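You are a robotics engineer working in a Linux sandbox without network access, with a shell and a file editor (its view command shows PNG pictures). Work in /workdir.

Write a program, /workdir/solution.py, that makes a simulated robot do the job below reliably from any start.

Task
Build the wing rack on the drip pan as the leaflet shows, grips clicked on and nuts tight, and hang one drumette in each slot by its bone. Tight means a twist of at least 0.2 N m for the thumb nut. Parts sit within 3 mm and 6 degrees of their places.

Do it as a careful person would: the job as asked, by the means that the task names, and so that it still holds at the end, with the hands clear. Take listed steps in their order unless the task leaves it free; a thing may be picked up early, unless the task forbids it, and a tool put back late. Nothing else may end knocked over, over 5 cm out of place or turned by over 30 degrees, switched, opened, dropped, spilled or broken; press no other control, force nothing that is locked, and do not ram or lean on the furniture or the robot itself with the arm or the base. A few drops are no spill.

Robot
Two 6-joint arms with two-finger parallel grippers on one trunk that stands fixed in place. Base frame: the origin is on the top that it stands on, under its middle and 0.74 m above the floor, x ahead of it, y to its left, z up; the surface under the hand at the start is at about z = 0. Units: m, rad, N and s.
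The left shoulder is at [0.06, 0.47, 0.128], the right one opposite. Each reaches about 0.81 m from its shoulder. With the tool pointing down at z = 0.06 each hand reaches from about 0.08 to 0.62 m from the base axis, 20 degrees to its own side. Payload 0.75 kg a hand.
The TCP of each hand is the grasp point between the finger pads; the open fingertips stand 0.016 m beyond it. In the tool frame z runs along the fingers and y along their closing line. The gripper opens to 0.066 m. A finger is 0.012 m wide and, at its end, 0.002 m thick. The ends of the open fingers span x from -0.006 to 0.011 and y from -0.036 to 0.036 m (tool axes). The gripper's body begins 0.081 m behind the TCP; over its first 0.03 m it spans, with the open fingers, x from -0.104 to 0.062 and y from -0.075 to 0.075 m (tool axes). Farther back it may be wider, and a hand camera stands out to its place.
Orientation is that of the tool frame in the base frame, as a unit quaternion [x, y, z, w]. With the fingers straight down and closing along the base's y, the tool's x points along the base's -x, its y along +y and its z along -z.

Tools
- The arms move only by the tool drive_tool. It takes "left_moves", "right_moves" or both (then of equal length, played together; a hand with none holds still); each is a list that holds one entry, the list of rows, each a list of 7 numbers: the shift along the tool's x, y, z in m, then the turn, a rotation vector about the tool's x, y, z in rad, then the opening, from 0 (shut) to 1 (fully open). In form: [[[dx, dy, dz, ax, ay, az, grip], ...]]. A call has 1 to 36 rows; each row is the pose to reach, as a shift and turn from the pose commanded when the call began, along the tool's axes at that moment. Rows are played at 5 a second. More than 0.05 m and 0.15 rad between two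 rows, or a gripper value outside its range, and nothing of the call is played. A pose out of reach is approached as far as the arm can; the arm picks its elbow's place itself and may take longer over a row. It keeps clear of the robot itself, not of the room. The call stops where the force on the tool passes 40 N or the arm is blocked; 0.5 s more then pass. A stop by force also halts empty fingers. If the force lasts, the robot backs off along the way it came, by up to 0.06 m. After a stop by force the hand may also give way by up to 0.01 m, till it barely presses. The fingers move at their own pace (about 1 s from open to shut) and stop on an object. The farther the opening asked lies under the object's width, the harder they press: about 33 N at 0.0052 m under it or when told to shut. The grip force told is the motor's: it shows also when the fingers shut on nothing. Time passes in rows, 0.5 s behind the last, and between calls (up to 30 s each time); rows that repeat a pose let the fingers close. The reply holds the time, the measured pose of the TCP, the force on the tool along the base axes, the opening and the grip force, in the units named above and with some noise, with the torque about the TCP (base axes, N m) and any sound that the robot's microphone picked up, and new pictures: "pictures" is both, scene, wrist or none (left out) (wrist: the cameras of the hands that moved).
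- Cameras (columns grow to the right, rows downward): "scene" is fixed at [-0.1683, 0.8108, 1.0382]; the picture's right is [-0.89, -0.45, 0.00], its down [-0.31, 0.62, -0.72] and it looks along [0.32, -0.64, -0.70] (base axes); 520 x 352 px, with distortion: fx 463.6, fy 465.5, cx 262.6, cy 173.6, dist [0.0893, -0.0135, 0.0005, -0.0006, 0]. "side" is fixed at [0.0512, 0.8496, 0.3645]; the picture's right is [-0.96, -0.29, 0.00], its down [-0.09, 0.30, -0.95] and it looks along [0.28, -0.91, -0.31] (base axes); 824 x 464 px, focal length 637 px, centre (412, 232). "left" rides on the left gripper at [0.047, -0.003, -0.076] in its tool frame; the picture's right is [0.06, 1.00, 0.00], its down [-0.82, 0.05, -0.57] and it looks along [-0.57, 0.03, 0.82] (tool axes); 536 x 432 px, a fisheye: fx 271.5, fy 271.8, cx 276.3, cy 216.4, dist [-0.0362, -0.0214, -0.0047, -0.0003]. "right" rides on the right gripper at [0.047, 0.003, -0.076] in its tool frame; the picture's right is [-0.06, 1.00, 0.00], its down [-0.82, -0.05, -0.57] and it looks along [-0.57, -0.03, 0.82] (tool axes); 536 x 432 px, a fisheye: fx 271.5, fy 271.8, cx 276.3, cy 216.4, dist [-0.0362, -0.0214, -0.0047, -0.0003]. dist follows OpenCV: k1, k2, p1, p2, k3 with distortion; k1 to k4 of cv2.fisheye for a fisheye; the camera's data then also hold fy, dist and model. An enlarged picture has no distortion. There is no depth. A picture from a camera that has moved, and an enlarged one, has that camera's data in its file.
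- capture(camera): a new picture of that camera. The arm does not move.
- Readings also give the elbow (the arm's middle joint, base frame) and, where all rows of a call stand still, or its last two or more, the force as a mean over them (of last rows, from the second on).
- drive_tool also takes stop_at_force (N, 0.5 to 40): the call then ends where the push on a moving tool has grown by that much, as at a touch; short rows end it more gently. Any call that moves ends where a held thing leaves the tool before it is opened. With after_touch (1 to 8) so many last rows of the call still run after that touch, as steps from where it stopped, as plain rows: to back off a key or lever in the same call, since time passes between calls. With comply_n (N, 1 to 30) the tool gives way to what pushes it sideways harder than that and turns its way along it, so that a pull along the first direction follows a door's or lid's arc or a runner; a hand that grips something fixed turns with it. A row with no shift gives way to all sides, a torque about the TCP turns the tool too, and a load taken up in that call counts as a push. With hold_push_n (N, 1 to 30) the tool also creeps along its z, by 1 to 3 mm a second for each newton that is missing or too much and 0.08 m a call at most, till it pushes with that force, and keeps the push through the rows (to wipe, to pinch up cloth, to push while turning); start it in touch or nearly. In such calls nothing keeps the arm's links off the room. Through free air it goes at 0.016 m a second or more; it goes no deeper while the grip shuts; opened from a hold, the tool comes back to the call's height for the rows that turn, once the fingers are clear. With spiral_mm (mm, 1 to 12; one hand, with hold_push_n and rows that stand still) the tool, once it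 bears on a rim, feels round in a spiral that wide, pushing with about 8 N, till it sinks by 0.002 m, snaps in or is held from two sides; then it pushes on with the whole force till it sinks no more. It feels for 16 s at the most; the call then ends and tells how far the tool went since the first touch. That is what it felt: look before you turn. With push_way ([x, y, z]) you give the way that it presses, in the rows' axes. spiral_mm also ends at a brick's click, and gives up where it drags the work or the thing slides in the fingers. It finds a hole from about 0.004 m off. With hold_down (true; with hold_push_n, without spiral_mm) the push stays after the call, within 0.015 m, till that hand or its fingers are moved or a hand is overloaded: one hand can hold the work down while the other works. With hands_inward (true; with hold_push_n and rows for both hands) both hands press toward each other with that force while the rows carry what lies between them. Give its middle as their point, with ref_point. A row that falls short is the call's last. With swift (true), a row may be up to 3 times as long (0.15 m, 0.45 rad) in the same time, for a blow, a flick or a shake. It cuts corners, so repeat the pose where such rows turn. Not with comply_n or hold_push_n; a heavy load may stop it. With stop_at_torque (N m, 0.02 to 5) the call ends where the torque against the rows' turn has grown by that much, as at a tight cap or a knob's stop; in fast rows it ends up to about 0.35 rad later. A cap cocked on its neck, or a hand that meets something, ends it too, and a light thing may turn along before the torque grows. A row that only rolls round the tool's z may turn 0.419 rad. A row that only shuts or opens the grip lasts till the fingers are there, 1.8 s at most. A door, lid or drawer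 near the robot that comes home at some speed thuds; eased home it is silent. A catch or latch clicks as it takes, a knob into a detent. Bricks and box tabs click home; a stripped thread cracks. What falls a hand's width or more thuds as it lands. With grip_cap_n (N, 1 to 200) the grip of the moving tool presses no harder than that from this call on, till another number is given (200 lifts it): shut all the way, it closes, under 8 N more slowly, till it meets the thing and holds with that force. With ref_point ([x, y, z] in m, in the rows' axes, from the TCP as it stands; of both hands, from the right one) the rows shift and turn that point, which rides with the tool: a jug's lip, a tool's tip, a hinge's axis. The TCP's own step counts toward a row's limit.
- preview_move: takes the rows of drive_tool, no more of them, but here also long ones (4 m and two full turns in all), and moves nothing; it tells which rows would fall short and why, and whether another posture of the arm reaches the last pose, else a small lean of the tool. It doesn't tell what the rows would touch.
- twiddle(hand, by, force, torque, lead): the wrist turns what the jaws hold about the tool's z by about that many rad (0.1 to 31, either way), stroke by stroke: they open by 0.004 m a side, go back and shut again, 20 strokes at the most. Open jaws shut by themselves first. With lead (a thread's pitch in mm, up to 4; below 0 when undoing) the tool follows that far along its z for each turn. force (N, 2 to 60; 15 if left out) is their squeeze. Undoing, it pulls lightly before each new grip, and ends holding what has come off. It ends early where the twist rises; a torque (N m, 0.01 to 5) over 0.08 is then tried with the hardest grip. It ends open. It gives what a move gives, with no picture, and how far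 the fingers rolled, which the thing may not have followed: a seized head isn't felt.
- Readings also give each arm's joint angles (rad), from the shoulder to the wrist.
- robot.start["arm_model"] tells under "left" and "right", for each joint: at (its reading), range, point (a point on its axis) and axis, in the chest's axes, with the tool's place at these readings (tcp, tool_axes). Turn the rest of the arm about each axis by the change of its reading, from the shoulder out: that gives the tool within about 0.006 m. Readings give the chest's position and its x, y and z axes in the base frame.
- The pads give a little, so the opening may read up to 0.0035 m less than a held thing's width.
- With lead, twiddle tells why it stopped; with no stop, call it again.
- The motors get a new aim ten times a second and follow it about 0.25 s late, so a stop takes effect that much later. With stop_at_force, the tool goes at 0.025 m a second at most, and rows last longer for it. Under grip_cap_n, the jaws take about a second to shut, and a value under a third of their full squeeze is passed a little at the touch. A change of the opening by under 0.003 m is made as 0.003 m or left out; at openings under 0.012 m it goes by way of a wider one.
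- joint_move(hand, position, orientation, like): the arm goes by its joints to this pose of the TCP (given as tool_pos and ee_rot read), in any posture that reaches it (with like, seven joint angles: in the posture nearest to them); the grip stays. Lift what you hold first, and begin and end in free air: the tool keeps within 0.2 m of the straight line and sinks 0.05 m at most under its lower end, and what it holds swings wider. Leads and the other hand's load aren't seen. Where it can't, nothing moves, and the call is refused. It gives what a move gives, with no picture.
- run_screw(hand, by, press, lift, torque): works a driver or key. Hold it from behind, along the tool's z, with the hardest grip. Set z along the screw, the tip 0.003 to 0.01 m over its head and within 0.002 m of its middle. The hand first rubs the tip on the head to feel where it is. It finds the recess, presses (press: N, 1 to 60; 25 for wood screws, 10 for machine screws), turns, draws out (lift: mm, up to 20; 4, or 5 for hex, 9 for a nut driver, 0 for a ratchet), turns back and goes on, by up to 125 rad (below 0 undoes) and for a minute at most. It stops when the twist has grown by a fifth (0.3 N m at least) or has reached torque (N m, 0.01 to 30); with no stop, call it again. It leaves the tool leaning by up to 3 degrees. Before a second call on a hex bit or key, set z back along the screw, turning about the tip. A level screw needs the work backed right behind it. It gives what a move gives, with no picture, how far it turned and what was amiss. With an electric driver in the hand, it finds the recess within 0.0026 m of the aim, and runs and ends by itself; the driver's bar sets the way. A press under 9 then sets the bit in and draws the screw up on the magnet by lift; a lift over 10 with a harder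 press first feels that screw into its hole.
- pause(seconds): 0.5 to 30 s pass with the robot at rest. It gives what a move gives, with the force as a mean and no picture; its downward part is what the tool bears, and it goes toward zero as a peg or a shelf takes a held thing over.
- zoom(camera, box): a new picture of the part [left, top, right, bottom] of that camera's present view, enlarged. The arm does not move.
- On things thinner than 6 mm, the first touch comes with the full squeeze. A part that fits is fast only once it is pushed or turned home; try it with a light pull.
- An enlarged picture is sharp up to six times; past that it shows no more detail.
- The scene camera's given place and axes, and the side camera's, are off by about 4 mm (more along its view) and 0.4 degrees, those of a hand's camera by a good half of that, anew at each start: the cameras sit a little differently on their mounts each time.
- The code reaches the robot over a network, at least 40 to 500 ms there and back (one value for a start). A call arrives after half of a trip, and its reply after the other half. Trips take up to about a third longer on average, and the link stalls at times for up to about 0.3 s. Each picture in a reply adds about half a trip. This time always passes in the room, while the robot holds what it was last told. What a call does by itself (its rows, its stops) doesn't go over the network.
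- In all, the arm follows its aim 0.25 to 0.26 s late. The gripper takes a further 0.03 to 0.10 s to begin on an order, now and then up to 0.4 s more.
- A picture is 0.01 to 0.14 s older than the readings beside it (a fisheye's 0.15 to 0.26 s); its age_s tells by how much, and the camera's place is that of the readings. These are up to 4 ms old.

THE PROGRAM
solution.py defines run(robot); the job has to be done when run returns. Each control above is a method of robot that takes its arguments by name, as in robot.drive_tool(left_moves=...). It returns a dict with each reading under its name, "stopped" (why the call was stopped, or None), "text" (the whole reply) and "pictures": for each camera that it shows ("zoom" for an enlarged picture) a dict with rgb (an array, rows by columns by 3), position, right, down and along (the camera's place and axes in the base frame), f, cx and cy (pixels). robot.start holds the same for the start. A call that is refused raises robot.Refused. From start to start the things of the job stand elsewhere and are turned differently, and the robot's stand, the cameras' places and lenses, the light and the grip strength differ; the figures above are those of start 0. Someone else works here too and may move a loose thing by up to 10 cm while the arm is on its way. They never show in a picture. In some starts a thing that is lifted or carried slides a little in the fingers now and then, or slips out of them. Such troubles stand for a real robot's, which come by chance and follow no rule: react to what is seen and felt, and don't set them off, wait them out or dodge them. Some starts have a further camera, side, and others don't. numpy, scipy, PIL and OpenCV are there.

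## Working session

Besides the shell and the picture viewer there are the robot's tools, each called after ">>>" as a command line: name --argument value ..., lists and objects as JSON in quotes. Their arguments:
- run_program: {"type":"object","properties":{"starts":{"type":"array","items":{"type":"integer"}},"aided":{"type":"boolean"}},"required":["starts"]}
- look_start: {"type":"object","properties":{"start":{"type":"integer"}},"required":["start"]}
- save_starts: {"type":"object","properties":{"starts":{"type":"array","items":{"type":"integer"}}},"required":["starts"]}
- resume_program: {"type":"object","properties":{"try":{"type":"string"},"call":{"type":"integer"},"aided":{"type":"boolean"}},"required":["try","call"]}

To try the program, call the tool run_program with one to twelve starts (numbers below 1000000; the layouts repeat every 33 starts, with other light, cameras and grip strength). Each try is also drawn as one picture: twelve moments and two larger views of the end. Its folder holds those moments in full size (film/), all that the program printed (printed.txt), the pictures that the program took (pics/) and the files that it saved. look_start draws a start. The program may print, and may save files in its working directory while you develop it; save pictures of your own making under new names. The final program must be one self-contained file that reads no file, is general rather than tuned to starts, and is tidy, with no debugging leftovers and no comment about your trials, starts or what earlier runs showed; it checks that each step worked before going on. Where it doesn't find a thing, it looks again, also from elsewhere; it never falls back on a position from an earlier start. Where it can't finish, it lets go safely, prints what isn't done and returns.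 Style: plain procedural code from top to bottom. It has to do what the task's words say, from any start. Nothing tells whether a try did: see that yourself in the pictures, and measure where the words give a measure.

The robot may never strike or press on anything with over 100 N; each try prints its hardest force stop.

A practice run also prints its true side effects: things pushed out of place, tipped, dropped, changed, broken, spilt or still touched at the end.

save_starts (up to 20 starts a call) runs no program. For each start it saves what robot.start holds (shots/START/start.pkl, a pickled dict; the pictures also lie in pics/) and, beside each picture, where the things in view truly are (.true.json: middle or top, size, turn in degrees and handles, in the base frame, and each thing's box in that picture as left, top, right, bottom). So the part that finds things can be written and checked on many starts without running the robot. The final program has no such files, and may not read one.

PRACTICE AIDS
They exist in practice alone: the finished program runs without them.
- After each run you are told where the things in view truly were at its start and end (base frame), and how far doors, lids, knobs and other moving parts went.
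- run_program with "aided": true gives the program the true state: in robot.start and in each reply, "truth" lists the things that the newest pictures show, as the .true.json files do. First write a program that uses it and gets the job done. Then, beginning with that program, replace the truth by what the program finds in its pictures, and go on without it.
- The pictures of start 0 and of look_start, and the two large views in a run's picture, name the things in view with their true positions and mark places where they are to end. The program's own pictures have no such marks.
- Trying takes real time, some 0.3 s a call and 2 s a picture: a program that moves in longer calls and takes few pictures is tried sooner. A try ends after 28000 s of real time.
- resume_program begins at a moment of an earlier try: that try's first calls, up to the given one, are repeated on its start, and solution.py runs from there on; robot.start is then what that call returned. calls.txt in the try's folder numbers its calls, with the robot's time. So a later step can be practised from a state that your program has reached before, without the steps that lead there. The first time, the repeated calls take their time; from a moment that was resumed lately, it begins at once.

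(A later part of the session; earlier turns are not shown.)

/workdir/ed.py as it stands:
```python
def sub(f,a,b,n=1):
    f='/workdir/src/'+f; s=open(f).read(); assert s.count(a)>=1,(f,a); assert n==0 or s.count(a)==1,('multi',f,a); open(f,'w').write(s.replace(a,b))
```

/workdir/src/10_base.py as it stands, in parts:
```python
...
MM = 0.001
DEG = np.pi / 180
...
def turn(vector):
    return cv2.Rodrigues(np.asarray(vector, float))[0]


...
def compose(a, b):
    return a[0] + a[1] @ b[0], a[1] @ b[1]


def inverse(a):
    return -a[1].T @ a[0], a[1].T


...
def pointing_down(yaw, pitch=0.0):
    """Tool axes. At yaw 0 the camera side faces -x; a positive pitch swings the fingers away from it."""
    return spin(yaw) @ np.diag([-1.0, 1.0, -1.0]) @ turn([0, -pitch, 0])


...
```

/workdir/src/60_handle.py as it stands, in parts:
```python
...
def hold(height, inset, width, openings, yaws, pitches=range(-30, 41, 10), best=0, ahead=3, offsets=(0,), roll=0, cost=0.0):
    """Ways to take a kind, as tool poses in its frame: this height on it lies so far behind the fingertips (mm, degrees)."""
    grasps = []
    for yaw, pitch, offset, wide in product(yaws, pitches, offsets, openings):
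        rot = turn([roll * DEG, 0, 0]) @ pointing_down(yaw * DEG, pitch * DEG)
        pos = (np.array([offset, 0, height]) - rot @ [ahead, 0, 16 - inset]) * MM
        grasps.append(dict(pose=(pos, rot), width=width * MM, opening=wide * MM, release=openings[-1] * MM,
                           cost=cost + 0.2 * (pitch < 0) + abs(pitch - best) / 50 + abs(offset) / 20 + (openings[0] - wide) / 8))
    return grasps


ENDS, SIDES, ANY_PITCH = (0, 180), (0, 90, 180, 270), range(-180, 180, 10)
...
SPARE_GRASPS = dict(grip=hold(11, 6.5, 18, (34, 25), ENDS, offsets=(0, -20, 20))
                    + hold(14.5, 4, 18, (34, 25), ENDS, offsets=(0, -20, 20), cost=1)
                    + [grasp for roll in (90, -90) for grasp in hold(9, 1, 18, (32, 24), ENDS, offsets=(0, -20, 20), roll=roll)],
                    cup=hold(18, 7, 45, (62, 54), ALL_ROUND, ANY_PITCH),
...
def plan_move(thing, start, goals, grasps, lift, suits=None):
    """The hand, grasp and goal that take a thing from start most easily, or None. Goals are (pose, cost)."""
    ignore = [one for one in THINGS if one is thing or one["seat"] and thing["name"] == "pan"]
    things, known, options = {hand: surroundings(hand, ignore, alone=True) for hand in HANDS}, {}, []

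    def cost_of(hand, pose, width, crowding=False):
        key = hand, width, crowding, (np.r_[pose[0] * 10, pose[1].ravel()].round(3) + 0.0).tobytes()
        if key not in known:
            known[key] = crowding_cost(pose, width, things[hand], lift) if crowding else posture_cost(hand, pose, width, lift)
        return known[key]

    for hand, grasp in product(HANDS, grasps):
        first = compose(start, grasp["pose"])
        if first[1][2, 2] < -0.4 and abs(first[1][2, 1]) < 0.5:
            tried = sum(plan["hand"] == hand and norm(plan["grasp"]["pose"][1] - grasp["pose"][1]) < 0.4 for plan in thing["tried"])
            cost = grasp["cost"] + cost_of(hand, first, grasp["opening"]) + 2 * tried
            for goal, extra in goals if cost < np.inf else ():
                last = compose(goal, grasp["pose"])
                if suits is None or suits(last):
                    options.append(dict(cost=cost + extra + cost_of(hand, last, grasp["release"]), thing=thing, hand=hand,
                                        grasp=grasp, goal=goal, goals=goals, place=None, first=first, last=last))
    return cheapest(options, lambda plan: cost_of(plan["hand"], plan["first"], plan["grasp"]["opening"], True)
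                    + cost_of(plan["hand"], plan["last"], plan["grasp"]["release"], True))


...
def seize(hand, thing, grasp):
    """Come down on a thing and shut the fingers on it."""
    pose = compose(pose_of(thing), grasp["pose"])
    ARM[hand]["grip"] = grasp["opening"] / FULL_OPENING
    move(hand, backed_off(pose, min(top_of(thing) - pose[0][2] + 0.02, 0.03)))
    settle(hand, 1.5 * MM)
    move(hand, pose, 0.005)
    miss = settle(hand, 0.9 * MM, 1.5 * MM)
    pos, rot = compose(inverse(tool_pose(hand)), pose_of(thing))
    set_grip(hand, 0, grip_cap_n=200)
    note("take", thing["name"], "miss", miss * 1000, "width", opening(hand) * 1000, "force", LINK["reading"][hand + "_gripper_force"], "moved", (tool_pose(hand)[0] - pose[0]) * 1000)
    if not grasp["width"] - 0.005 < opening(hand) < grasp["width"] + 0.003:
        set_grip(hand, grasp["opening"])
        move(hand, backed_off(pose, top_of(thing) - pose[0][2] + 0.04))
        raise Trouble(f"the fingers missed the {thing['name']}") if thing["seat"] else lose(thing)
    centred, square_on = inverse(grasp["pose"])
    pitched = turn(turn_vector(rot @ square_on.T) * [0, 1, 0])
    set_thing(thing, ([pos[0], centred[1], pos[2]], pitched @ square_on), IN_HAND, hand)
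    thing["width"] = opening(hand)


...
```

```bash
cd /workdir && cat src/30_vision.py
```

```text
# ---------------------------------------------------------------- fitting shapes to pictures

SHAKE = spread(0.3, 0.4, 0.08, 0.12)   # what the calibrated arm model misses from one pose to the next


def make_view(hand, picture):
    """A picture with what is needed to compare it with the beliefs."""
    arm = ARM[hand]
    joints = {h: read_joints(h) for h in HANDS}
    joints[hand] = solve_joints(hand, compose(camera_pose(picture), inverse(arm["given_mount"])), joints[hand])
    lens = {key: picture[key] for key in arm["lens"] if key in picture}
    image = cv2.GaussianBlur(picture["rgb"].astype(np.float32), (0, 0), 0.7)
    return dict(hand=hand, lens=lens, image=image, joints=joints, opening={h: opening(h) for h in HANDS})


def locate(estimate, view, hand):
    """An estimate's pose when the view was taken, and a list of (estimate, twists) that move it."""
    if not hand:
        return estimate["value"], [(estimate, twists_of(estimate["value"][0], np.eye(3)))]
    offsets = ARM[hand]["offsets"]
    pos, rot, axes, points = forward(hand, view["joints"][hand] + offsets["value"])
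    moves = [(offsets, jacobian(axes, points, np.zeros(3)))]
    if hand == view["hand"] and "shake" in view:
        moves.append((view["shake"], twists_of(pos, np.eye(3))))
        pos, rot = nudged((pos, rot), view["shake"]["value"])
    pose = compose((pos, rot), estimate["value"])
    return pose, moves + [(estimate, twists_of(pose[0], rot))]


def eye(view):
    return locate(ARM[view["hand"]]["mount"], view, view["hand"])[0]


def project(view, points, camera=None):
    pos, rot = camera or eye(view)
    return to_pixels(view["lens"], (points - pos) @ rot)


def solids_of(thing, pose, shape):
    """A shape's solids in the base frame, as (thing, planes, middle, radius)."""
    found = []
    for planes, (middle, radius) in zip(shape["solids"], shape["balls"]):
        normals = planes[:, :3] @ pose[1].T
        found.append((thing, np.c_[normals, planes[:, 3] - normals @ pose[0]], pose[0] + pose[1] @ middle, radius))
    return found


def blockers(view):
    """The convex solids that may hide something in this view."""
    placed = [(thing, locate(thing, view, thing["hand"])[0], thing["shape"]) for thing in THINGS if thing["value"] is not None]
    for hand in HANDS:
        pose = forward(hand, view["joints"][hand] + ARM[hand]["offsets"]["value"])[:2]
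        placed.append((None, pose, fingers_shape(round(view["opening"][hand] / MM))))
        if hand != view["hand"]:
            placed.append((None, pose, HAND_BODY))
    return [solid for one in placed + [(None, *fixture) for fixture in FIXTURES] for solid in solids_of(*one)]


def hidden(points, camera, solids, owner=None):
    result = np.zeros(len(points), bool)
    if not solids:
        return result
    middles, radii = np.array([solid[2] for solid in solids]) - camera, np.array([solid[3] for solid in solids])
    near = (middles ** 2).sum(1) - (unit(points - camera) @ middles.T).clip(0) ** 2 < radii ** 2
    for k in np.flatnonzero(near.any(0)):
        (thing, planes), some = solids[k][:2], points[near[:, k]]
        outside = some @ planes[:, :3].T + planes[:, 3] + (0.5 * MM if owner and thing is owner else -0.7 * MM)
        rate = (camera - some) @ planes[:, :3].T
        at = -outside / np.where(np.abs(rate) < 1e-12, 1e-12, rate)
        enter = np.where(rate < 0, at, 0).max(1).clip(0, None)
        leave = np.where(rate >= 0, at, 1).min(1).clip(None, 1)
        result[near[:, k]] |= enter < leave
    return result


def in_picture(view, pixels, margin=4):
    height, width = view["image"].shape[:2]
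    inside = ((pixels > margin) & (pixels < [width - 1 - margin, height - 1 - margin])).all(-1)
    if view["lens"].get("model") == "fisheye":
        inside &= np.hypot(pixels[..., 0] - view["lens"]["cx"], pixels[..., 1] - view["lens"]["cy"]) < 255
    return inside


def expected_edges(view, thing, solids):
    """The edge points of a thing that should show: its own coordinates, pixels, normals and colour cues."""
    edges = thing["shape"]["edges"]
    pos, rot = locate(thing, view, thing["hand"])[0]
    camera = eye(view)
    sight = unit((camera[0] - pos) @ rot - edges[:, POINT])
    side, cap = (sight * edges[:, SIDE]).sum(1), (sight * edges[:, CAP]).sum(1)
    outline = side * cap < 0
    shows = np.where(edges[:, KIND] == SMOOTH, outline, np.maximum(side, cap) > 0.05)
    if view["lens"]["f"] < 400:
        shows &= edges[:, FINE] == 0
    edges, outline = edges[shows], outline[shows]
    outward = unit(np.cross(edges[:, ALONG], sight[shows])) * np.sign(cap[shows])[:, None]
    own = edges[:, POINT] + edges[:, [RADIUS]] * outward
    points = own @ rot.T + pos
    pixels = project(view, points, camera)
    along = project(view, points + 1e-4 * edges[:, ALONG] @ rot.T, camera) - pixels
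    normals = unit(along[:, ::-1] * [-1, 1])
    away = project(view, points + 1e-4 * outward @ rot.T, camera) - pixels
    normals *= np.sign((away * normals).sum(1))[:, None]
    keep = in_picture(view, pixels) & (np.abs((sight[shows] * edges[:, ALONG]).sum(1)) < 0.97)
    keep[keep] = ~hidden(points[keep], camera[0], solids, thing)
    cues = edges[:, CUE] * (outline | (edges[:, KIND] == MARKED))[:, None]
    return own[keep], pixels[keep], normals[keep], cues[keep]


def sample(image, pixels):
    pixels = pixels.astype(np.float32)
    return cv2.remap(image, pixels[..., 0], pixels[..., 1], cv2.INTER_LINEAR, borderMode=cv2.BORDER_REPLICATE)


def edge_peaks(view, pixels, normals, cues, span):
    """Strength and exact place of the edges found along each normal, within span pixels."""
    steps = np.arange(-span - 2, span + 3)
    line = pixels[:, None] + steps[None, :, None] * normals[:, None]
    along = (normals[:, ::-1] * [-1, 1])[:, None]
    profile = sum(sample(view["image"], line + k * along) for k in (-2.6, -1.3, 0, 1.3, 2.6)) / 5
    window = np.ones((1, 9), np.uint8)
    level = cv2.dilate(profile, window) + cv2.erode(profile, window) + 24
    slope = (profile[:, 2:] - profile[:, :-2]) / level[:, 1:-1]
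    score = np.where(cues.any(1)[:, None], (slope * cues[:, None]).sum(2), np.sqrt((slope ** 2).mean(2)))
    before, here, after = score[:, :-2], score[:, 1:-1], score[:, 2:]
    strength = np.where((here >= before) & (here > after) & (here > 0.012), here / (np.abs(here) + 0.04), 0)
    return strength, steps[2:-2] + np.clip(0.5 * (before - after) / (before - 2 * here + after - 1e-9), -0.5, 0.5)


def best_shift(slopes, strength, centre, weight):
    """Annealed random search for the step, in standard deviations, that lays most points on edges."""
    count, size = strength.shape
    _, gains, ways = np.linalg.svd(slopes / np.sqrt(count), full_matrices=False)
    used = max(1, min(10, int((gains > 0.4).sum())))
    gains, ways = gains[:used], ways[:used]
    moves, centre = (ways @ slopes.T).astype(np.float32), ways @ centre
    tries = centre + RANDOM.standard_normal((2400, used))
    tries[0] = 0
    width = max(1.0, norm(gains) / 3)
    for width in list(np.geomspace(width, 0.9, int(np.log(width / 0.9) * 4) + 3)) + [0.9]:
        table = np.zeros(strength.shape, np.float32)
        for k in range(-int(2.5 * width), int(2.5 * width) + 1):
            table = np.maximum(table, np.roll(strength, k, 1) * np.float32(np.exp(-0.5 * (k / width) ** 2)))
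        table[:, [0, -1]] = 0
        at = np.clip((tries.astype(np.float32) @ moves + size / 2).astype(np.int32), 0, size - 1)
        score = table.ravel()[at + np.arange(count) * size] @ weight - 0.5 * ((tries - centre) ** 2).sum(1)
        best = tries[np.argsort(-score)[:70]]
        scatter = RANDOM.standard_normal((70 * 13, used)) / np.sqrt(4 + used * (gains / width) ** 2)
        tries = np.vstack([best, np.repeat(best, 13, 0) + scatter * RANDOM.uniform(0.3, 1.5, (70 * 13, 1))])
    return best[0] @ ways


def compare(views, things, solids, columns):
    """For each view and thing: the expected edges, and how far each moves with every estimated number."""
    found = []
    for view, blocking in zip(views, solids):
        camera, camera_moves = locate(ARM[view["hand"]]["mount"], view, view["hand"])
        for number, thing in enumerate(things):
            own, pixels, normals, cues = expected_edges(view, thing, blocking)
            if not len(own):
                continue
            (pos, rot), moves = locate(thing, view, thing["hand"])
            points = own @ rot.T + pos
            rate = np.stack([((project(view, points + 1e-5 * axis, camera) - pixels) * normals).sum(1) * 1e5
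                             for axis in np.eye(3)], 1)
            twists = np.zeros((6, len(BELIEF["cov"])))
            for sign, movers in ((1, moves), (-1, camera_moves)):
                for estimate, twist in movers:
                    twists[:, estimate["index"]] += sign * twist
            slopes = np.c_[rate, np.cross(points, rate)] @ twists[:, columns]
            found.append(dict(view=view, number=number, pixels=pixels, normals=normals, cues=cues, slopes=slopes))
    return found


def match(views, things, need=np.inf):
    """Lay things on the edges in these views. The beliefs change only if each has its needed share of edges found.

    Returns for each thing that share, the number of edge points that should show, and its pose.
    """
    kept = len(BELIEF["estimates"]), len(BELIEF["cov"])
    shakes = {}
    for view in views:
        key = view["hand"], tuple(view["joints"][view["hand"]].round(3))
        view["shake"] = shakes[key] = shakes.get(key) or new_estimate(SHAKE, value=np.zeros(6))
    hands = sorted({view["hand"] for view in views} | {thing["hand"] for thing in things if thing["hand"]})
    active = list(things) + list(shakes.values()) + [ARM[hand][part] for hand in hands for part in ("offsets", "mount")]
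    columns = np.concatenate([estimate["index"] for estimate in active])
    before = [estimate["value"] for estimate in active]
    root = np.linalg.cholesky(BELIEF["cov"][np.ix_(columns, columns)])
    shift, information = np.zeros(len(columns)), np.eye(len(columns))
    shares, counts = np.zeros(len(things)), np.zeros(len(things))
    for width in (None, None, 2.0, 1.3, 1.0):
        if width != 1.3:
            solids = [blockers(view) for view in views]
        found = compare(views, things, solids, columns)
        if not found:
            break
        slopes = np.vstack([item["slopes"] for item in found]) @ root
        number = np.concatenate([np.full(len(item["pixels"]), item["number"]) for item in found])
        reach = np.percentile(np.linalg.norm(slopes, axis=1), 80)
        span = 5 if width else int(np.clip(3 * reach, 6, 70))
        peaks = [edge_peaks(item["view"], item["pixels"], item["normals"], item["cues"], span) for item in found]
        strength, place = (np.vstack(part) for part in zip(*peaks))
        counts = np.bincount(number, minlength=len(things))
        if width is None:
            weight = np.minimum(0.4, 50 / counts[number]).astype(np.float32)
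            shift = shift + best_shift(slopes, strength, -shift, weight)
        else:
            step, rows = np.zeros(len(columns)), np.arange(len(slopes))
            for _ in range(3):
                near = strength * np.exp(-0.5 * ((place - (slopes @ step)[:, None]) / width) ** 2)
                pick = near.argmax(1)
                weight = near[rows, pick] * np.minimum(2.0, 150 / counts[number])
                information = np.eye(len(columns)) + slopes.T @ (slopes * weight[:, None])
                step = np.linalg.solve(information, slopes.T @ (weight * place[rows, pick]) - shift)
            shift = shift + step
            shares = np.bincount(number, near[rows, pick], len(things)) / np.maximum(counts, 25)
        steps = np.split(root @ shift, np.cumsum([len(estimate["index"]) for estimate in active]))
        for estimate, value, step in zip(active, before, steps):
            estimate["value"] = nudged(value, step)
    results = [dict(share=share, count=count, pose=thing["value"]) for thing, share, count in zip(things, shares, counts)]
    for estimate, value in zip(active, before):
        estimate["value"] = value
    if (shares >= need).all():
        gain = np.linalg.solve(root, BELIEF["cov"][columns]).T
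        for estimate in BELIEF["estimates"]:
            if estimate["value"] is not None:
                estimate["value"] = nudged(estimate["value"], gain[estimate["index"]] @ shift)
        BELIEF["cov"] = BELIEF["cov"] - gain @ (np.eye(len(columns)) - np.linalg.inv(information)) @ gain.T
    for view in views:
        del view["shake"]
    del BELIEF["estimates"][kept[0]:]
    BELIEF["cov"] = BELIEF["cov"][:kept[1], :kept[1]].copy()
    return results


def need_of(thing):
    return 0.29 if thing["name"] == "drumette" else 0.38


def fit(views, things, need=None):
    """Tells whether all the things were found where they are believed to be; if so, the beliefs are made exact."""
    needs = np.array([need or need_of(thing) for thing in things])
    return all(result["share"] >= least for result, least in zip(match(views, things, needs), needs))


def fit_best(views, things, guesses, sure=1.0, need=None):
    """Fit with that guess (pose, sigma) for the first thing which shows best. The first guess is the likeliest.

    No more are tried after the second once one has a sure share of its edges found.
    """
    thing, tried = things[0], []
    for pose, sigma in guesses if len(guesses) > 1 else ():
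        set_thing(thing, pose, sigma, thing["hand"])
        result = match(views, things)[0]
        tried.append(dict(result, guess=(result["pose"] if tried else pose, sigma),
                          evidence=(result["share"] - (0.29 if tried else 0.25)) * result["count"]))
        if len(tried) > 1 and max(one["share"] for one in tried) > sure:
            break
    best = max(tried, key=lambda one: (one["share"] > (need or need_of(thing)), one["evidence"]), default=dict(guess=guesses[0]))
    if tried: note("best", thing["name"], [one is best for one in tried].index(True), "of", len(tried), "first", tried[0]["share"], round(tried[0]["evidence"]), "top", [(k, float(round(tried[k]["share"], 2)), round(tried[k]["evidence"])) for k in np.argsort([-one["evidence"] for one in tried])[:3].tolist()])
    set_thing(thing, *best["guess"], thing["hand"])
    if fit(views, things, need):
        return True
    set_thing(thing, *guesses[0], thing["hand"])
    return False
```

```bash
cd /workdir && cat src/50_find.py
```

```text
# ---------------------------------------------------------------- finding things

CELL = 2.5 * MM
TABLE = np.stack(np.meshgrid(np.arange(-0.1, 0.72, CELL), np.arange(-0.7, 0.7, CELL), 0.0, indexing="ij"), -1)[:, :, 0]


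def free_of_hands(view):
    """Which pixels show the table and its things, rather than the robot, the rack, the leaflet or the lens's rim."""
    if "free" not in view:
        height, width = view["image"].shape[:2]
        pixels = np.stack(np.meshgrid(np.arange(2, width, 4), np.arange(2, height, 4)), -1)
        pos, rot = eye(view)
        rays = to_rays(view["lens"], pixels.reshape(-1, 2)) @ rot.T
        ends = pos + rays * ((pos[2] - 0.022) / np.maximum(-rays[:, [2]], 0.1))
        solids = [solid for solid in blockers(view) if solid[0] is None or solid[0]["name"] == "leaflet" or solid[0]["seat"]]
        free = ~hidden(ends, pos, solids).reshape(pixels.shape[:2]) & in_picture(view, pixels)
        view["free"] = cv2.resize(cv2.erode(free.astype(np.float32), np.ones((3, 3))), (width, height))
    return view["free"]


def colours(view):
    """Lightness, redness and blueness of every pixel, as logarithms."""
    logs = np.log(view["image"] + 8)
    return np.dstack([logs[..., 1], logs[..., 0] - logs[..., 1], logs[..., 2] - logs[..., 1]])


def learn_table_colour(view):
    usable = colours(view)[(free_of_hands(view) > 0.5) & (view["image"].max(2) < 250)]
    ARM[view["hand"]]["table"].append(np.median(usable[usable[:, 0] > np.percentile(usable[:, 0], 65)], axis=0))


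def tint_of(name, view):
    """How much each pixel looks like this kind, by its colour relative to the bare table."""
    relative = colours(view) - np.median(ARM[view["hand"]]["table"], axis=0)
    return TINTS[name](*np.moveaxis(relative, 2, 0)).astype(np.float32)


TINTS = dict(
    pan=lambda light, red, blue: ramp(light, -0.2, -0.5) * ramp(blue - red, -0.05, 0.1),
    grip=lambda light, red, blue: ramp(red, 0.45, 0.7) * ramp(red + blue, 0.25, 0.5),
    nut=lambda light, red, blue: ramp(light, -0.7, -1.1) * ramp(red - blue, 0.45, 0.25),
    drumette=lambda light, red, blue: ramp(red, 0.2, 0.35) * ramp(red + blue, -0.25, -0.1) * ramp(red + blue, 0.5, 0.3))
BLOTS = dict(pan=(10, 154, 84, 24), grip=(14, 32, 9, 8), nut=(14, 11, 11, 8), drumette=(27, 14, 14, 12))


def sight_weights(view, height):
    """How well the view shows each cell of the table's grid at this height, and at which pixel."""
    points, camera = TABLE + height * UP, eye(view)
    pixels = project(view, points, camera)
    way = camera[0] - points
    distance = np.linalg.norm(way, axis=2)
    weight = (way[..., 2] / distance).clip(0) ** 4 / np.maximum(distance / 0.3, 0.7)
    return (weight * (sample(free_of_hands(view), pixels) > 0.5) * in_picture(view, pixels)).astype(np.float32), pixels


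def peaks(score, kinds, count, apart):
    """The best cells of a score map, as (score, position, which kind of pattern scored there)."""
    score, found = score.copy(), []
    for _ in range(count):
        at = np.unravel_index(score.argmax(), score.shape)
        found.append((score[at], TABLE[at], kinds[at]))
        score[np.linalg.norm(TABLE - TABLE[at], axis=2) < apart] = -1
    return found


def blot_scores(name, views, yaws):
    """For each cell, how well a blot of this thing's colour and size fits there, and at which of the yaws."""
    height, length, width, border = np.array(BLOTS[name]) * MM
    total, weights = 0, 0.03
    for view in views:
        weight, pixels = sight_weights(view, height)
        total, weights = total + weight * (2 * sample(tint_of(name, view), pixels) - 1), weights + weight
    half = int((np.hypot(length, width) + border) / CELL) + 1
    grid, scores = np.stack(np.mgrid[-half:half + 1, -half:half + 1], -1) * CELL, []
    for yaw in yaws:
        outside = (np.abs(grid @ spin(yaw)[:2, :2]) - (length, width)).max(2)
        core, rim = outside < 0, (outside > CELL) & (outside < CELL + border)
        pattern = 0.6 * core / core.sum() - 0.4 * rim / rim.sum()
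        scores.append(cv2.filter2D(total / weights, -1, pattern.astype(np.float32), borderType=cv2.BORDER_CONSTANT))
    return np.max(scores, 0), np.argmax(scores, 0)


def slopes_at(view, pixels):
    """How fast the logarithm of each colour changes to the right and downward at these pixels."""
    if "slopes" not in view:
        logs = cv2.GaussianBlur(np.log(view["image"] + 12), (0, 0), 0.8)
        view["slopes"] = [cv2.Sobel(logs, -1, dx, 1 - dx, scale=1000).astype(np.int16) for dx in (1, 0)]
    return [sample(slope, pixels) / np.float32(8000) for slope in view["slopes"]]


def outline_scores(shape, views, poses, allowed):
    """For each allowed cell, how well this shape's edges show if it is there, and at which of the poses."""
    block, sights = 14, [sight_weights(view, poses[0][0][2] + 0.02)[0] for view in views]
    best, best_pose = np.full(allowed.shape, -1.0), np.zeros(allowed.shape, int)
    for i, j in np.unique(np.argwhere(allowed) // block, axis=0) * block:
        cells = np.s_[i:i + block, j:j + block]
        ranking = np.argsort([-sight[cells].mean() for sight in sights])
        for number, (shift, rot) in enumerate(poses):
            places = TABLE[cells].reshape(-1, 3) + shift
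            probe = dict(shape=shape, value=(places.mean(0), rot), hand=None)
            total, count = 0, 20
            for view in (views[k] for k in ranking[:4]):
                own, _, normals, cues = expected_edges(view, probe, solids_of(probe, probe["value"], shape))
                if len(own):
                    pick = np.linspace(0, len(own) - 1, min(len(own), 70)).astype(int)
                    pixels = project(view, places[:, None] + own[pick] @ rot.T)
                    seen = sample(free_of_hands(view), pixels) * in_picture(view, pixels)
                    (dx, dy), (nx, ny) = slopes_at(view, pixels), normals[pick].T[..., None]
                    across, along = dx * nx + dy * ny, np.abs(dx * ny - dy * nx).mean(2)
                    across = np.where(cues[pick].any(1), (across * cues[pick]).sum(2), np.abs(across).mean(2)).clip(0)
                    total, count = total + (seen * (across - along) / (across + along + 0.03)).sum(1), count + seen.sum(1)
            score = (total / count + np.zeros(len(places))).reshape(best[cells].shape)
            best_pose[cells] = np.where(score > best[cells], number, best_pose[cells])
            best[cells] = np.maximum(score, best[cells])
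    return best, best_pose


def area(x, y):
    return (TABLE[..., 0] > x[0]) & (TABLE[..., 0] < x[1]) & (TABLE[..., 1] > y[0]) & (TABLE[..., 1] < y[1])


def around(point, radius):
    return np.linalg.norm(TABLE - flat(point), axis=2) < radius


EVERYWHERE = area((-0.07, 0.69), (-0.68, 0.68))
# half sizes of the patch round each kind in which no other thing's middle can stand
FOOTPRINTS = dict(pan=(160, 92), grip=(36, 14), cup=(26, 26), post=(20, 20), plate=(150, 52), nut=(18, 18),
                  drumette=(26, 26), leaflet=(112, 220))
# per kind: the height it stands at, how unsure that, its lean and yaw are, its yaws, its least score and share of edges
STANDING = dict(pan=(0, 0.2, 0.1, 4, range(-40, 41, 4), 0.5, 0.3), leaflet=(-3, 1, 0.3, 0.5, [0], 0.25, 0.4),
                grip=(5, 4, 4, 6, range(0, 180, 10), 0.55, 0.33), cup=(0, 0.5, 0.2, 0, [0], 0.25, 0.33),
                post=(8, 1, 0.7, 5, [0], 0.15, 0.36), plate=(20, 1.5, 0.3, 2, range(-12, 13, 4), 0.25, 0.4),
                nut=(5, 4, 3, 0, [0], 0.4, 0.4), drumette=(5, 1.5, 1.5, 10, [0], 0.2, 0.3))
# per kind: the tilts at which it may lie or lean, and in what steps to try the direction
LYING = dict(nut=((40, 65, 90, 180), 45), cup=((18, 90, 180), 45), post=((90,), 15), drumette=((97,), 20), plate=((0,), 8))
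FALLEN = spread(5, 3, 10, 9)


def postures(name, yaw):
    """The orientations, other than the usual one, in which a kind may come to rest."""
    if name == "grip":
        return [spin(yaw) @ turn([roll * DEG, 0, 0]) for roll in (90, -90, 30, -30, 60, -60, 180)]
    tilts, step = LYING.get(name, ((), 1))
    return [tilted(toward * DEG, tilt * DEG) for tilt in tilts for toward in range(0, {0: 180, 180: 1}.get(tilt, 360), step)]


def unclaimed(thing):
    """The cells where this thing may be, given where the others are."""
    free = EVERYWHERE.copy()
    for (pos, _), shape in FIXTURES[:3]:
        free &= np.linalg.norm(TABLE - pos, axis=2) > shape["bulk"][:, 0].max() + 0.008
    for one in THINGS:
        if one is not thing and one["value"] is not None and not one["hand"] and not one["seat"]:
            if one["name"] != "pan" or thing["name"] in ("cup", "nut") and not thing["plan"]:
                middle = spot_on(one, 0.1) if one["name"] == "leaflet" else middle_of(one)
                free &= (np.abs((TABLE - middle) @ spin(heading(one)))[..., :2] > np.array(FOOTPRINTS[one["name"]]) * MM).any(2)
    return free


def best_views(views, point, count):
    def worth(view):
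        camera = eye(view)
        pixels = project(view, point + 0.025 * np.array([[1, 0, 0], [-1, 0, 0], [0, 1, 0], [0, -1, 0], [0, 0, 1]]), camera)
        seen = sample(free_of_hands(view), pixels[None])[0] * in_picture(view, pixels)
        return seen.mean() ** 2 * unit(camera[0] - point)[2] / norm(camera[0] - point)
    return [view for view in sorted(views, key=worth, reverse=True)[:count] if worth(view) > 0]


def spot(things, views, region, fallen=False):
    """Find things of one kind in these views, upright or else fallen. Returns those that were not found."""
    name, missing = things[0]["name"], list(things)
    height, z, lean, turned, yaws, least_score, least_share = STANDING[name]
    level = (4 if fallen else height) * MM * UP
    sigma = FALLEN if fallen else spread(25 if name == "pan" else 5, z, turned, lean)
    for thing in things:
        thing.update(value=None, hand=None, shape=SHAPES[name], lost=False, inspected=not fallen and name not in ("grip", "cup", "nut"))
    allowed, yaws = region & unclaimed(things[0]), np.array(yaws) * DEG
    if name in BLOTS:
        score, best = blot_scores(name, views, yaws)
        patterns = [postures(name, yaw) if fallen else [spin(yaw)] for yaw in yaws]
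    else:
        patterns = [[rot] for rot in (postures(name, 0) if fallen else map(spin, yaws))]
        score, best = outline_scores(SHAPES[name], views, [resting(SHAPES[name], rot, level) for rot, in patterns], allowed)

    def guesses_at(pos, number):
        return [(resting(SHAPES[name], rot, pos + level), sigma) for rot in patterns[number]]

    def share_at(pos, number):
        set_thing(missing[0], *guesses_at(pos, number)[0])
        share = match(best_views(views, pos + 0.02 * UP, 3), missing[:1])[0]["share"]
        missing[0]["value"] = None
        return share

    places = [peak for peak in peaks(np.where(allowed, score, -1), best, len(things) + 3, 0.026) if peak[0] > least_score]
    if name not in BLOTS:
        places.sort(key=lambda peak: -peak[0] - share_at(*peak[1:]))
    for _, pos, number in places:
        if missing and unclaimed(missing[0])[tuple(((pos - TABLE[0, 0])[:2] / CELL).round().astype(int))]:
            if fit_best(best_views(views, pos + 0.02 * UP, 3), missing[:1], guesses_at(pos, number), need=least_share):
                missing.pop(0)
            else:
                missing[0]["value"] = None
    return missing


def looks_right(view, thing):
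    """Whether a thing's colour shows where it is believed to be."""
    if thing["name"] not in ("grip", "nut", "drumette"):
        return True
    height, length, width, _ = np.array(BLOTS[thing["name"]]) * MM
    points = np.array([spot_on(thing, x * length, y * width, height) for x in (-0.7, -0.35, 0.35, 0.7) for y in (-0.5, 0, 0.5)])
    pixels, solids = project(view, points), [solid for solid in blockers(view) if solid[0] is not thing]
    seen = in_picture(view, pixels) & ~hidden(points, eye(view)[0], solids)
    return seen.sum() < 3 or sample(tint_of(thing["name"], view), pixels[None])[0, seen].mean() > 0.4


def outline_of(thing, low=-1.0, high=1.0):
    pos, rot = pose_of(thing)
    points = thing["shape"]["bulk"]
    return points[(points[:, 2] > low) & (points[:, 2] < high)] @ rot.T + pos


def look_from(hand, point, yaw, distance=0.3, pitch=0.0, off=10 * DEG):
    """A picture of this point, from farther away if the hand would come near something."""
    things = surroundings(hand)
    for extra in np.arange(0, 0.2, 0.02):
        pose = within_reach(hand, viewpoint(hand, np.array(point, float), yaw, distance + extra, pitch, off))
        if clearance(pose, FULL_OPENING, things, enough=0.05) > 0.04:
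            break
    travel(hand, pose)
    return wide_view(hand)


def face_anew(thing, earlier):
    """Bring a free hand's camera to where it sees a thing well, and from another side than in the earlier views."""
    middle, points = middle_of(thing), outline_of(thing)[::3]
    ways = [(view["hand"], unit(flat(eye(view)[0] - middle))) for view in earlier]
    solids = [solid for one in THINGS if one is not thing and one["value"] is not None
              for solid in solids_of(one, pose_of(one), one["shape"])]
    options = []
    for hand, yaw, pitch, far in product(HANDS, ALL_ROUND, (-5, 10, 25), (0, 0.04, 0.1)):
        pose = viewpoint(hand, middle, yaw * DEG, 0.125 + thing["shape"]["size"] + far, pitch * DEG, 20 * DEG)
        camera = compose(pose, ARM[hand]["mount"]["value"])[0]
        alike = sum(6 * max(unit(flat(camera - middle)) @ way, 0) ** 2 + (hand != used) for used, way in ways)
        if not held_by(hand):
            cost = posture_cost(hand, pose, FULL_OPENING) + alike + 20 * far + 0.5 * (pitch < 0)
            options.append(dict(cost=cost, hand=hand, pose=pose, camera=camera))
    best = cheapest(options, lambda option: 8 * hidden(points, option["camera"], solids).mean() + 20 * ramp(
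        clearance(option["pose"], FULL_OPENING, surroundings(option["hand"], alone=True)), 0.025, 0.01), 20)
    if not best:
        raise Trouble(f"no camera gets a good view of the {thing['name']}")
    park(other(best["hand"]))
    ARM[best["hand"]]["grip"] = 1.0
    travel(best["hand"], best["pose"])
    return best["hand"]


def guesses_for(thing):
    """The ways in which a thing may rest where it was last seen, upright first."""
    name, shape, pose = thing["name"], thing["shape"], thing["value"]
    _, z, lean, turned = STANDING[name][:4]
    point = flat(middle_of(thing)) + max(lowest_of(pose, shape), 0.002) * UP
    upright = resting(shape, spin(heading(thing)), point)
    return ([(upright, spread(4, z, turned, 0.3)), (pose, FALLEN)]
            + [(resting(shape, rot, point), FALLEN) for rot in postures(name, heading(thing))])


def straighten(thing):
    """A round thing's own yaw means nothing: choose it so that its y axis is level."""
    pos, rot = thing["value"]
    if thing["name"] in ("cup", "nut", "drumette") and tilt_of(rot) > 3 * DEG:
        thing.update(value=(pos, tilted(bearing(rot[:, 2]), tilt_of(rot))), shape=SHAPES[thing["name"]])


def inspect(thing):
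    """See from two sides how a thing stands or lies."""
    views = []
    for _ in range(2):
        views.append(close_view(face_anew(thing, views), outline_of(thing), 25))
    if not fit_best(views, [thing], guesses_for(thing), sure=1 if thing["name"] == "grip" else 0.55):
        raise lose(thing)
    straighten(thing)
    note("inspected", thing["name"], thing["value"][0] * 1000, "lean", turn_onto(UP, thing["value"][1][:, 2]) / DEG, "low", lowest_of(thing["value"], thing["shape"]) * 1000)
    thing["inspected"] = True


def calibrate(hand):
    """Learn this arm's joint offsets from views of the pan from several sides. Returns the views."""
    pan, toward, views, good = named("pan")[0], -90 * DEG * side_of(hand), [], 0
    for yaw, pitch, distance, along, across in CALIBRATION_VIEWS * 2:
        centre = np.array([0.33, 0, 0]) if pan["value"] is None else pan["value"][0]
        views.append(look_from(hand, centre + [along, across * side_of(hand), 0], yaw * toward, distance, pitch * DEG))
        learn_table_colour(views[-1])
        if pan["value"] is not None and fit(views[-1:], [pan], 0.3) or not spot([pan], views[-1:], area((0.1, 0.6), (-0.3, 0.3))):
            good += 1
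        if good == len(CALIBRATION_VIEWS):
            return views
    raise Trouble("the pan is not to be seen")


CALIBRATION_VIEWS = [(0.5, 0, 0.33, -0.03, 0.03), (0.9, 15, 0.26, -0.04, 0.03), (1.7, 0, 0.24, 0.0, 0.05),
                     (1.2, 25, 0.2, 0.08, 0.02), (0.0, 15, 0.24, 0.0, 0.05), (-0.6, -10, 0.24, -0.08, 0.05),
                     (0.6, -15, 0.2, -0.1, 0.04), (0.2, 20, 0.27, 0.03, 0.03)]
SURVEY_VIEWS = [(0.47, 0.24, 0, 15), (0.33, 0.25, 0, 0), (0.18, 0.22, 0, 0), (0.03, 0.2, 0, 0), (0.3, 0.38, -90, 0), (0.42, 0.42, 0, 0)]


def survey():
    """Calibrate both arms and find what is to be seen from above."""
    views, pan = [], named("pan")[0]
    for hand in HANDS:
        park(hand)
    for hand in ("right", "left"):
        views += calibrate(hand)
        for x, y, yaw, pitch in SURVEY_VIEWS:
            views.append(look_from(hand, (x, y * side_of(hand), 0), yaw * side_of(hand) * DEG, 0.32, pitch * DEG))
            fit(views[-1:], [pan])
        park(hand)
    x, y, _ = pan["value"][0]
    for name, region in (("leaflet", area((x + 0.14, x + 0.34), (y - 0.12, y + 0.12))), ("grip", EVERYWHERE), ("drumette", EVERYWHERE),
                         ("plate", area((0.15, 0.5), (y + 0.12, y + 0.32))), ("post", area((0.15, 0.62), (y - 0.33, y - 0.1))),
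                         ("nut", EVERYWHERE), ("cup", EVERYWHERE)):
        for view in views:
            view.pop("free", None)
        missing = spot(named(name), views, region)
        if missing and name in ("grip", "nut"):
            spot(missing, views, region, fallen=True)
        note(name, "missing", len(missing), [(t["value"][0] * 1000, round(heading(t) / DEG)) for t in named(name) if t["value"] is not None])
    for thing in THINGS:
        if thing["value"] is None and thing["name"] in ("plate", "post"):
            find_again(thing)
        thing["home"] = thing["value"]
    near, far = sorted((post["value"][0] for post in named("post")), key=lambda pos: pos[0])
    FIXTURES.append((((near + far) / 2, spin(bearing(far - near))), SHAPES["board"]))
    FIXTURES.append((named("plate")[0]["value"], SHAPES["rest"]))
    for side in (1, -1):
        points = np.array([flat(one["value"][0]) for one in named("drumette") if one["value"] and one["value"][0][1] * side > 0])
        if len(points) == 6 and np.linalg.norm(points - points.mean(0), axis=1).max() < 0.085:
            along = np.linalg.svd(points - points.mean(0))[2][0]
            FIXTURES.append(((points.mean(0), spin(bearing(along))), SHAPES["tray"]))
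    return True


def views_round(centre):
    """Pictures from above of the table round this point, one after the other."""
    hand = min(HANDS, key=lambda hand: norm(centre - shoulder(hand)) + (held_by(hand) is not None))
    park(other(hand))
    ARM[hand]["grip"] = 1.0
    yaw = bearing(centre - shoulder(hand))
    for ahead, swing in ((0.03, 0), (-0.06, 0), (0, 1.3), (0, -1.3)):
        yield look_from(hand, centre + spin(yaw) @ [ahead, 0, 0], yaw + swing, 0.28, 10 * DEG)


def views_all_over():
    for hand in HANDS:
        park(other(hand))
        for x, y, yaw, pitch in SURVEY_VIEWS + [(0.38, 0.03, -60, 15), (0.15, 0.03, -60, 0)]:
            target = np.array([x, y * side_of(hand), 0]) + RANDOM.uniform(-0.03, 0.03, 3) * [1, 1, 0]
            yield look_from(hand, target, yaw * side_of(hand) * DEG, 0.32, pitch * DEG)


def find_again(thing):
    """Search for a thing round the place where it was last, then all over the table."""
    def found(views, region):
        return not spot([thing], views, region) or len(views) > 3 and not spot([thing], views, region, fallen=True)

    if thing["value"] is not None:
        centre, views = flat(middle_of(thing)), []
        for view in views_round(centre):
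            views.append(view)
            if len(views) > 1 and found(views, around(centre, 0.14)):
                return
    if not found(list(views_all_over()), EVERYWHERE):
        raise Trouble(f"a {thing['name']} is not to be seen")
```

```bash
cd /workdir && cat t70.py t71.py build.sh lg.sh lgs.sh; cat dv.py | head -70
```

```text
# offline planner test on the surveyed layouts
from dv import *
import io
def trays():
    for side in (1, -1):
        points = np.array([flat(one["value"][0]) for one in named("drumette") if one["value"] and one["value"][0][1] * side > 0])
        if len(points) == 6 and np.linalg.norm(points - points.mean(0), axis=1).max() < 0.085:
            FIXTURES.append(((points.mean(0), spin(bearing(np.linalg.svd(points - points.mean(0))[2][0]))), SHAPES["tray"]))
        else: print('no tray',side,len(points))
def prepared(r):
    f=f'/workdir/v/prep_{r}.pkl'
    state(r,'surveyed'); trays()
    if os.path.exists(f): vals=pickle.load(open(f,'rb'))
    else:
        for kind in ('grip','nut','cup'):
            ns=[int(l.split()[-1]) for l in open(rundir(r)+'/log.txt') if ' close '+kind in l]
            for k,t in enumerate(named(kind)):
                if len(ns)>=2*k+2:
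                    old=t['value']
                    if not fit_best([view_of(r,n) for n in ns[2*k:2*k+2]],[t],guesses_for(t),sure=1 if kind=='grip' else 0.55): t['value']=old
                    straighten(t)
        vals=[t['value'] for t in THINGS]; pickle.dump(vals,open(f,'wb'))
    for t,v in zip(THINGS,vals): t['value']=v; t['inspected']=True
if __name__=='__main__':
  DEV['log']=io.StringIO()
  for d in sys.argv[1:]:
    for r in sorted(glob.glob(f'/workdir/runs/{d}*')):
        r=os.path.basename(r)
        if not os.path.exists(rundir(r)+'/state_surveyed.pkl'): continue
        prepared(r); out=[]; T=time.time(); slow=0
        for label,step,*det in steps()[1:-24]:
            t0=time.time()
            try:
                if step is draw_pan_nearer:
                    pan=named('pan')[0]; g=working_place(pan); p=plan_move(pan,pan['value'],[(g,0)],GRASPS['pan'],0.025); pan['value']=g; carry_along(); out.append('pan %s%.1f'%(p['hand'][0],p['cost'])); continue
                name,place=det if step is install else ('nut',det[0])
                s=name[:2]+':'
                for k in range(3):
                    p=plan_route(name,place); s+='%s%.1f'%(p['hand'][0],p['cost'])
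                    if p['place']: break
                    t=p['thing']; s+='[t%d lean %d>%d]>'%(tilt_of(t['value'][1])/DEG,np.arccos(-p['first'][1][2,2])/DEG,np.arccos(-p['last'][1][2,2])/DEG)
                    s+='@%d,%d,%d '%tuple(p['goal'][0]*1000); t['value']=(flat(p['goal'][0])+lowest_of(p['goal'],t['shape'])*UP,spin(bearing(p['goal'][1][:,0])))
                p['thing']['seat']=p['place']; carry_along()
                if name!='drumette' or p['cost']>2.5: out.append(s)
            except Trouble as e: out.append('!!%s %s'%(label,e)); 
            slow=max(slow,time.time()-t0)
        print(int(r.split('start')[-1])%33,' '.join(out),'t %.0f max %.0f'%(time.time()-T,slow),flush=True)
from t70 import *
out=[]
for r,k in (('033_start83',1),('033_start83',0),('033_start84',1),('033_start82',0),('033_start82',1)):
    prepared(r); t=named('grip')[k]
    print(r,k,t['value'][0]*1000,heading(t)/DEG,turn_vector(spin(-heading(t))@t['value'][1])/DEG,lowest_of(t['value'],t['shape'])*1000)
    things=surroundings('right',[t],alone=True); rows=[]
    for g in SPARE_GRASPS['grip']:
        f=compose(t['value'],g['pose'])
        if f[1][2,2]<-0.4 and abs(f[1][2,1])<0.5:
            pc=posture_cost('right',f,g['opening'],0.017)
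            if pc<20: rows.append((pc+g['cost']+crowding_cost(f,g['opening'],things,0.017),pc,g['cost'],g['opening']*1000,*(g['pose'][0]*1000),*g['pose'][1][:,2],least_gap([(f,fingers_shape(round(g['opening']*1000)))],things)*1000,lowest_of(f,fingers_shape(round(g['opening']*1000)))*1000))
    print(len(rows)); print(np.array(sorted(rows)[:3]))
    ns=[int(l.split()[-1]) for l in open(rundir(r)+'/log.txt') if ' close grip' in l]
    for n in ns[2*k:2*k+2]:
        I=draw(view_of(r,n),[t]); s=300/max(I.shape[:2]); out.append(cv2.resize(I,None,fx=s,fy=s))
mont(out,5,'v/a.png',1.0)
#!/bin/bash
# build.sh [dev] : joins src into solution.py
cd /workdir
{ for f in src/[0-8]*.py; do cat $f; printf '\n\n'; done; [ "$1" = dev ] && cat src/90_dev.py; [ -n "$2" ] && cat $2; } > solution.py
python -m py_compile solution.py && wc -l solution.py
#!/bin/bash
# lg.sh run from to [width]: compact log
awk -v a=$2 -v b=$3 '$1+0>=a && $1+0<=b && $1 ~ /^[0-9]+$/' runs/$1*/log.txt | grep -v -e " state " -e " either " -e " stroke " | sed -e 's/  */ /g' -e 's/\[ /[/g' -e 's/ \]/]/g' -e "s/'//g" | cut -c1-${4:-170}
#!/bin/bash
# very compact log: no good fits
./lg.sh "$@" | grep -v -e " fit .*[^D] $" -e "heard: snap" -e "out of reach"
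import pickle,glob,copy,time,sys,os,json
for f in sorted(glob.glob('/workdir/src/*.py')): exec(compile(open(f).read(),f,'exec'))
np.set_printoptions(precision=2,suppress=True,linewidth=200)
from mont import mont
DEV['offline']=True; DEV['log']=sys.stdout; make_view=_make_view
class Fake: pass
def rundir(run): return glob.glob(f'/workdir/runs/{run}*')[0] if not os.path.isdir(f'/workdir/runs/{run}') else f'/workdir/runs/{run}'
def state(run,name): take_state(pickle.load(open(f'{rundir(run)}/state_{name}.pkl','rb')))
def view_of(run,n):
    v=pickle.load(open(f'{rundir(run)}/view_{n:03d}.pkl','rb')); v['image']=cv2.GaussianBlur(cv2.imdecode(v['image'],1).astype(np.float32),(0,0),0.7); return v
def fit_case(run,name):
    name=os.path.basename(glob.glob(f'{rundir(run)}/args_fit{name}*')[0])[8:-4]
    state(run,'fit'+name); a,b,need=pickle.load(open(f'{rundir(run)}/args_fit{name}.pkl','rb')); return [view_of(run,n) for n in a],[THINGS[k] for k in b],need
def replies(run):
    f=open(f'{rundir(run)}/replies.pkl','rb'); out=[]
    while True:
        try: out.append(pickle.load(f))
        except EOFError: return out
def bgr(view): return np.ascontiguousarray(view['image'][...,::-1]).clip(0,255).astype(np.uint8)
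def draw(view,things,sc=1,text=''):
    I=cv2.resize(bgr(view),None,fx=sc,fy=sc,interpolation=cv2.INTER_CUBIC); B=blockers(view)
    for t in things:
        if t['value'] is None: continue
        for u in expected_edges(view,t,B)[1]: cv2.circle(I,tuple(int(x) for x in ((u+.5)*sc-.5)*16),14,(0,255,0),-1,cv2.LINE_AA,4)
    cv2.putText(I,str(text),(3,16),0,0.5,(255,255,0),1); return I
```

```bash
cd /workdir && cat > e1.py <<'EOF'
from ed import sub
sub('60_handle.py','''    """Ways to take a kind, as tool poses in its frame: this height on it lies so far behind the fingertips (mm, degrees)."""
    grasps = []
    for yaw, pitch, offset, wide in product(yaws, pitches, offsets, openings):
        rot = turn([roll * DEG, 0, 0]) @ pointing_down(yaw * DEG, pitch * DEG)
        pos = (np.array([offset, 0, height]) - rot @ [ahead, 0, 16 - inset]) * MM
        grasps.append(dict(pose=(pos, rot), width=width * MM, opening=wide * MM, release=openings[-1] * MM,
''','''    """Ways to take a kind, as tool poses in its frame: this height on it lies so far behind the fingertips (mm, degrees).

    Fingers that come down askew, by a roll short of a quarter turn, square the thing as they shut.
    """
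    grasps = []
    for yaw, pitch, offset, wide in product(yaws, pitches, offsets, openings):
        rots = [turn([angle * DEG, 0, 0]) @ pointing_down(yaw * DEG, pitch * DEG) for angle in (roll, round(roll / 90) * 90)]
        pose, held = (((np.array([offset, 0, height]) - rot @ [ahead, 0, 16 - inset]) * MM, rot) for rot in rots)
        grasps.append(dict(pose=pose, held=held, width=width * MM, opening=wide * MM, release=openings[-1] * MM,
''')
sub('60_handle.py','''                    + hold(14.5, 4, 18, (34, 25), ENDS, offsets=(0, -20, 20), cost=1)
''','''                    + [grasp for roll in (0, 18, -18) for grasp in hold(14.5, 4, 18, (34, 25), ENDS, offsets=(0, -20, 20), roll=roll, cost=1 + abs(roll) / 9)]
''')
sub('60_handle.py','last = compose(goal, grasp["pose"])','last = compose(goal, grasp["held"])')
sub('60_handle.py','centred, square_on = inverse(grasp["pose"])','centred, square_on = inverse(grasp["held"])')
EOF
python e1.py && python t71.py
```

```text
033_start83 1 [ 326.3  -290.61    8.19] 30.57555508759556 [15.69 -9.63  1.33] 0.5694505906132771
124
[[ 3.68  0.07  3.   34.    3.    3.71 25.91  0.   -0.31 -0.95  6.85 16.45]
 [ 4.09  0.28  3.2  34.    0.87  3.81 26.23  0.17 -0.3  -0.94  6.23 15.78]
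 [ 4.78  0.07  4.   34.   23.    3.71 25.91  0.   -0.31 -0.95  8.28 19.81]]
033_start83 0 [ 295.45 -196.49    8.82] 137.21579488793483 [-0.04 -0.15 -0.  ] 8.731492290422304
384
[[ 0.33  0.24  0.   34.    3.    0.   20.5   0.    0.   -1.    5.11 13.29]
 [ 0.65  0.26  0.   34.   -3.    0.   20.5   0.    0.   -1.    5.11 13.29]
 [ 0.85  0.34  0.2  34.    1.3   0.   20.88  0.17  0.   -0.98  4.34 12.53]]
033_start84 1 [ 370.19 -287.39   10.88] 151.15408131399656 [-29.7   -9.1   -2.42] 1.4575429658362191
232
[[ 4.53  0.55  3.6  34.    3.4  -3.67 25.81 -0.5   0.27 -0.82 13.71 14.2 ]
 [ 4.53  0.3   3.4  34.    1.29 -3.8  26.2  -0.34  0.29 -0.89 14.   14.84]
 [ 4.57  0.2   3.2  34.   -0.87 -3.81 26.23 -0.17  0.3  -0.94 13.65 15.62]]
033_start82 0 [ 356.89 -105.78    9.3 ] 54.72745055396519 [-0.03  0.15  0.  ] 9.2083952942618
160
[[  2.8    0.28   1.4   34.   -20.43   0.    20.95   0.34   0.    -0.94   4.    12.53]
 [  3.25   0.28   2.4   34.   -21.29   0.    26.8    0.34   0.    -0.94   9.86  18.38]
 [  3.39   0.64   1.6   34.    -3.4    0.    26.39   0.5    0.    -0.87   9.3   17.83]]
033_start82 1 [ 321.6  -206.72    1.1 ] -2.842719311253625 [ 0.08 -0.07  0.  ] 1.0448675662779814
360
[[ 5.38  0.72  4.12 25.   -3.    3.71 25.91  0.   -0.31 -0.95  3.79  7.48]
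 [ 5.7   0.81  4.33 25.   -0.87  3.81 26.23 -0.17 -0.3  -0.94  3.73  6.72]
 [ 5.93  0.77  4.53 25.   -5.04  3.49 25.24  0.17 -0.3  -0.94  3.62  6.69]]
```

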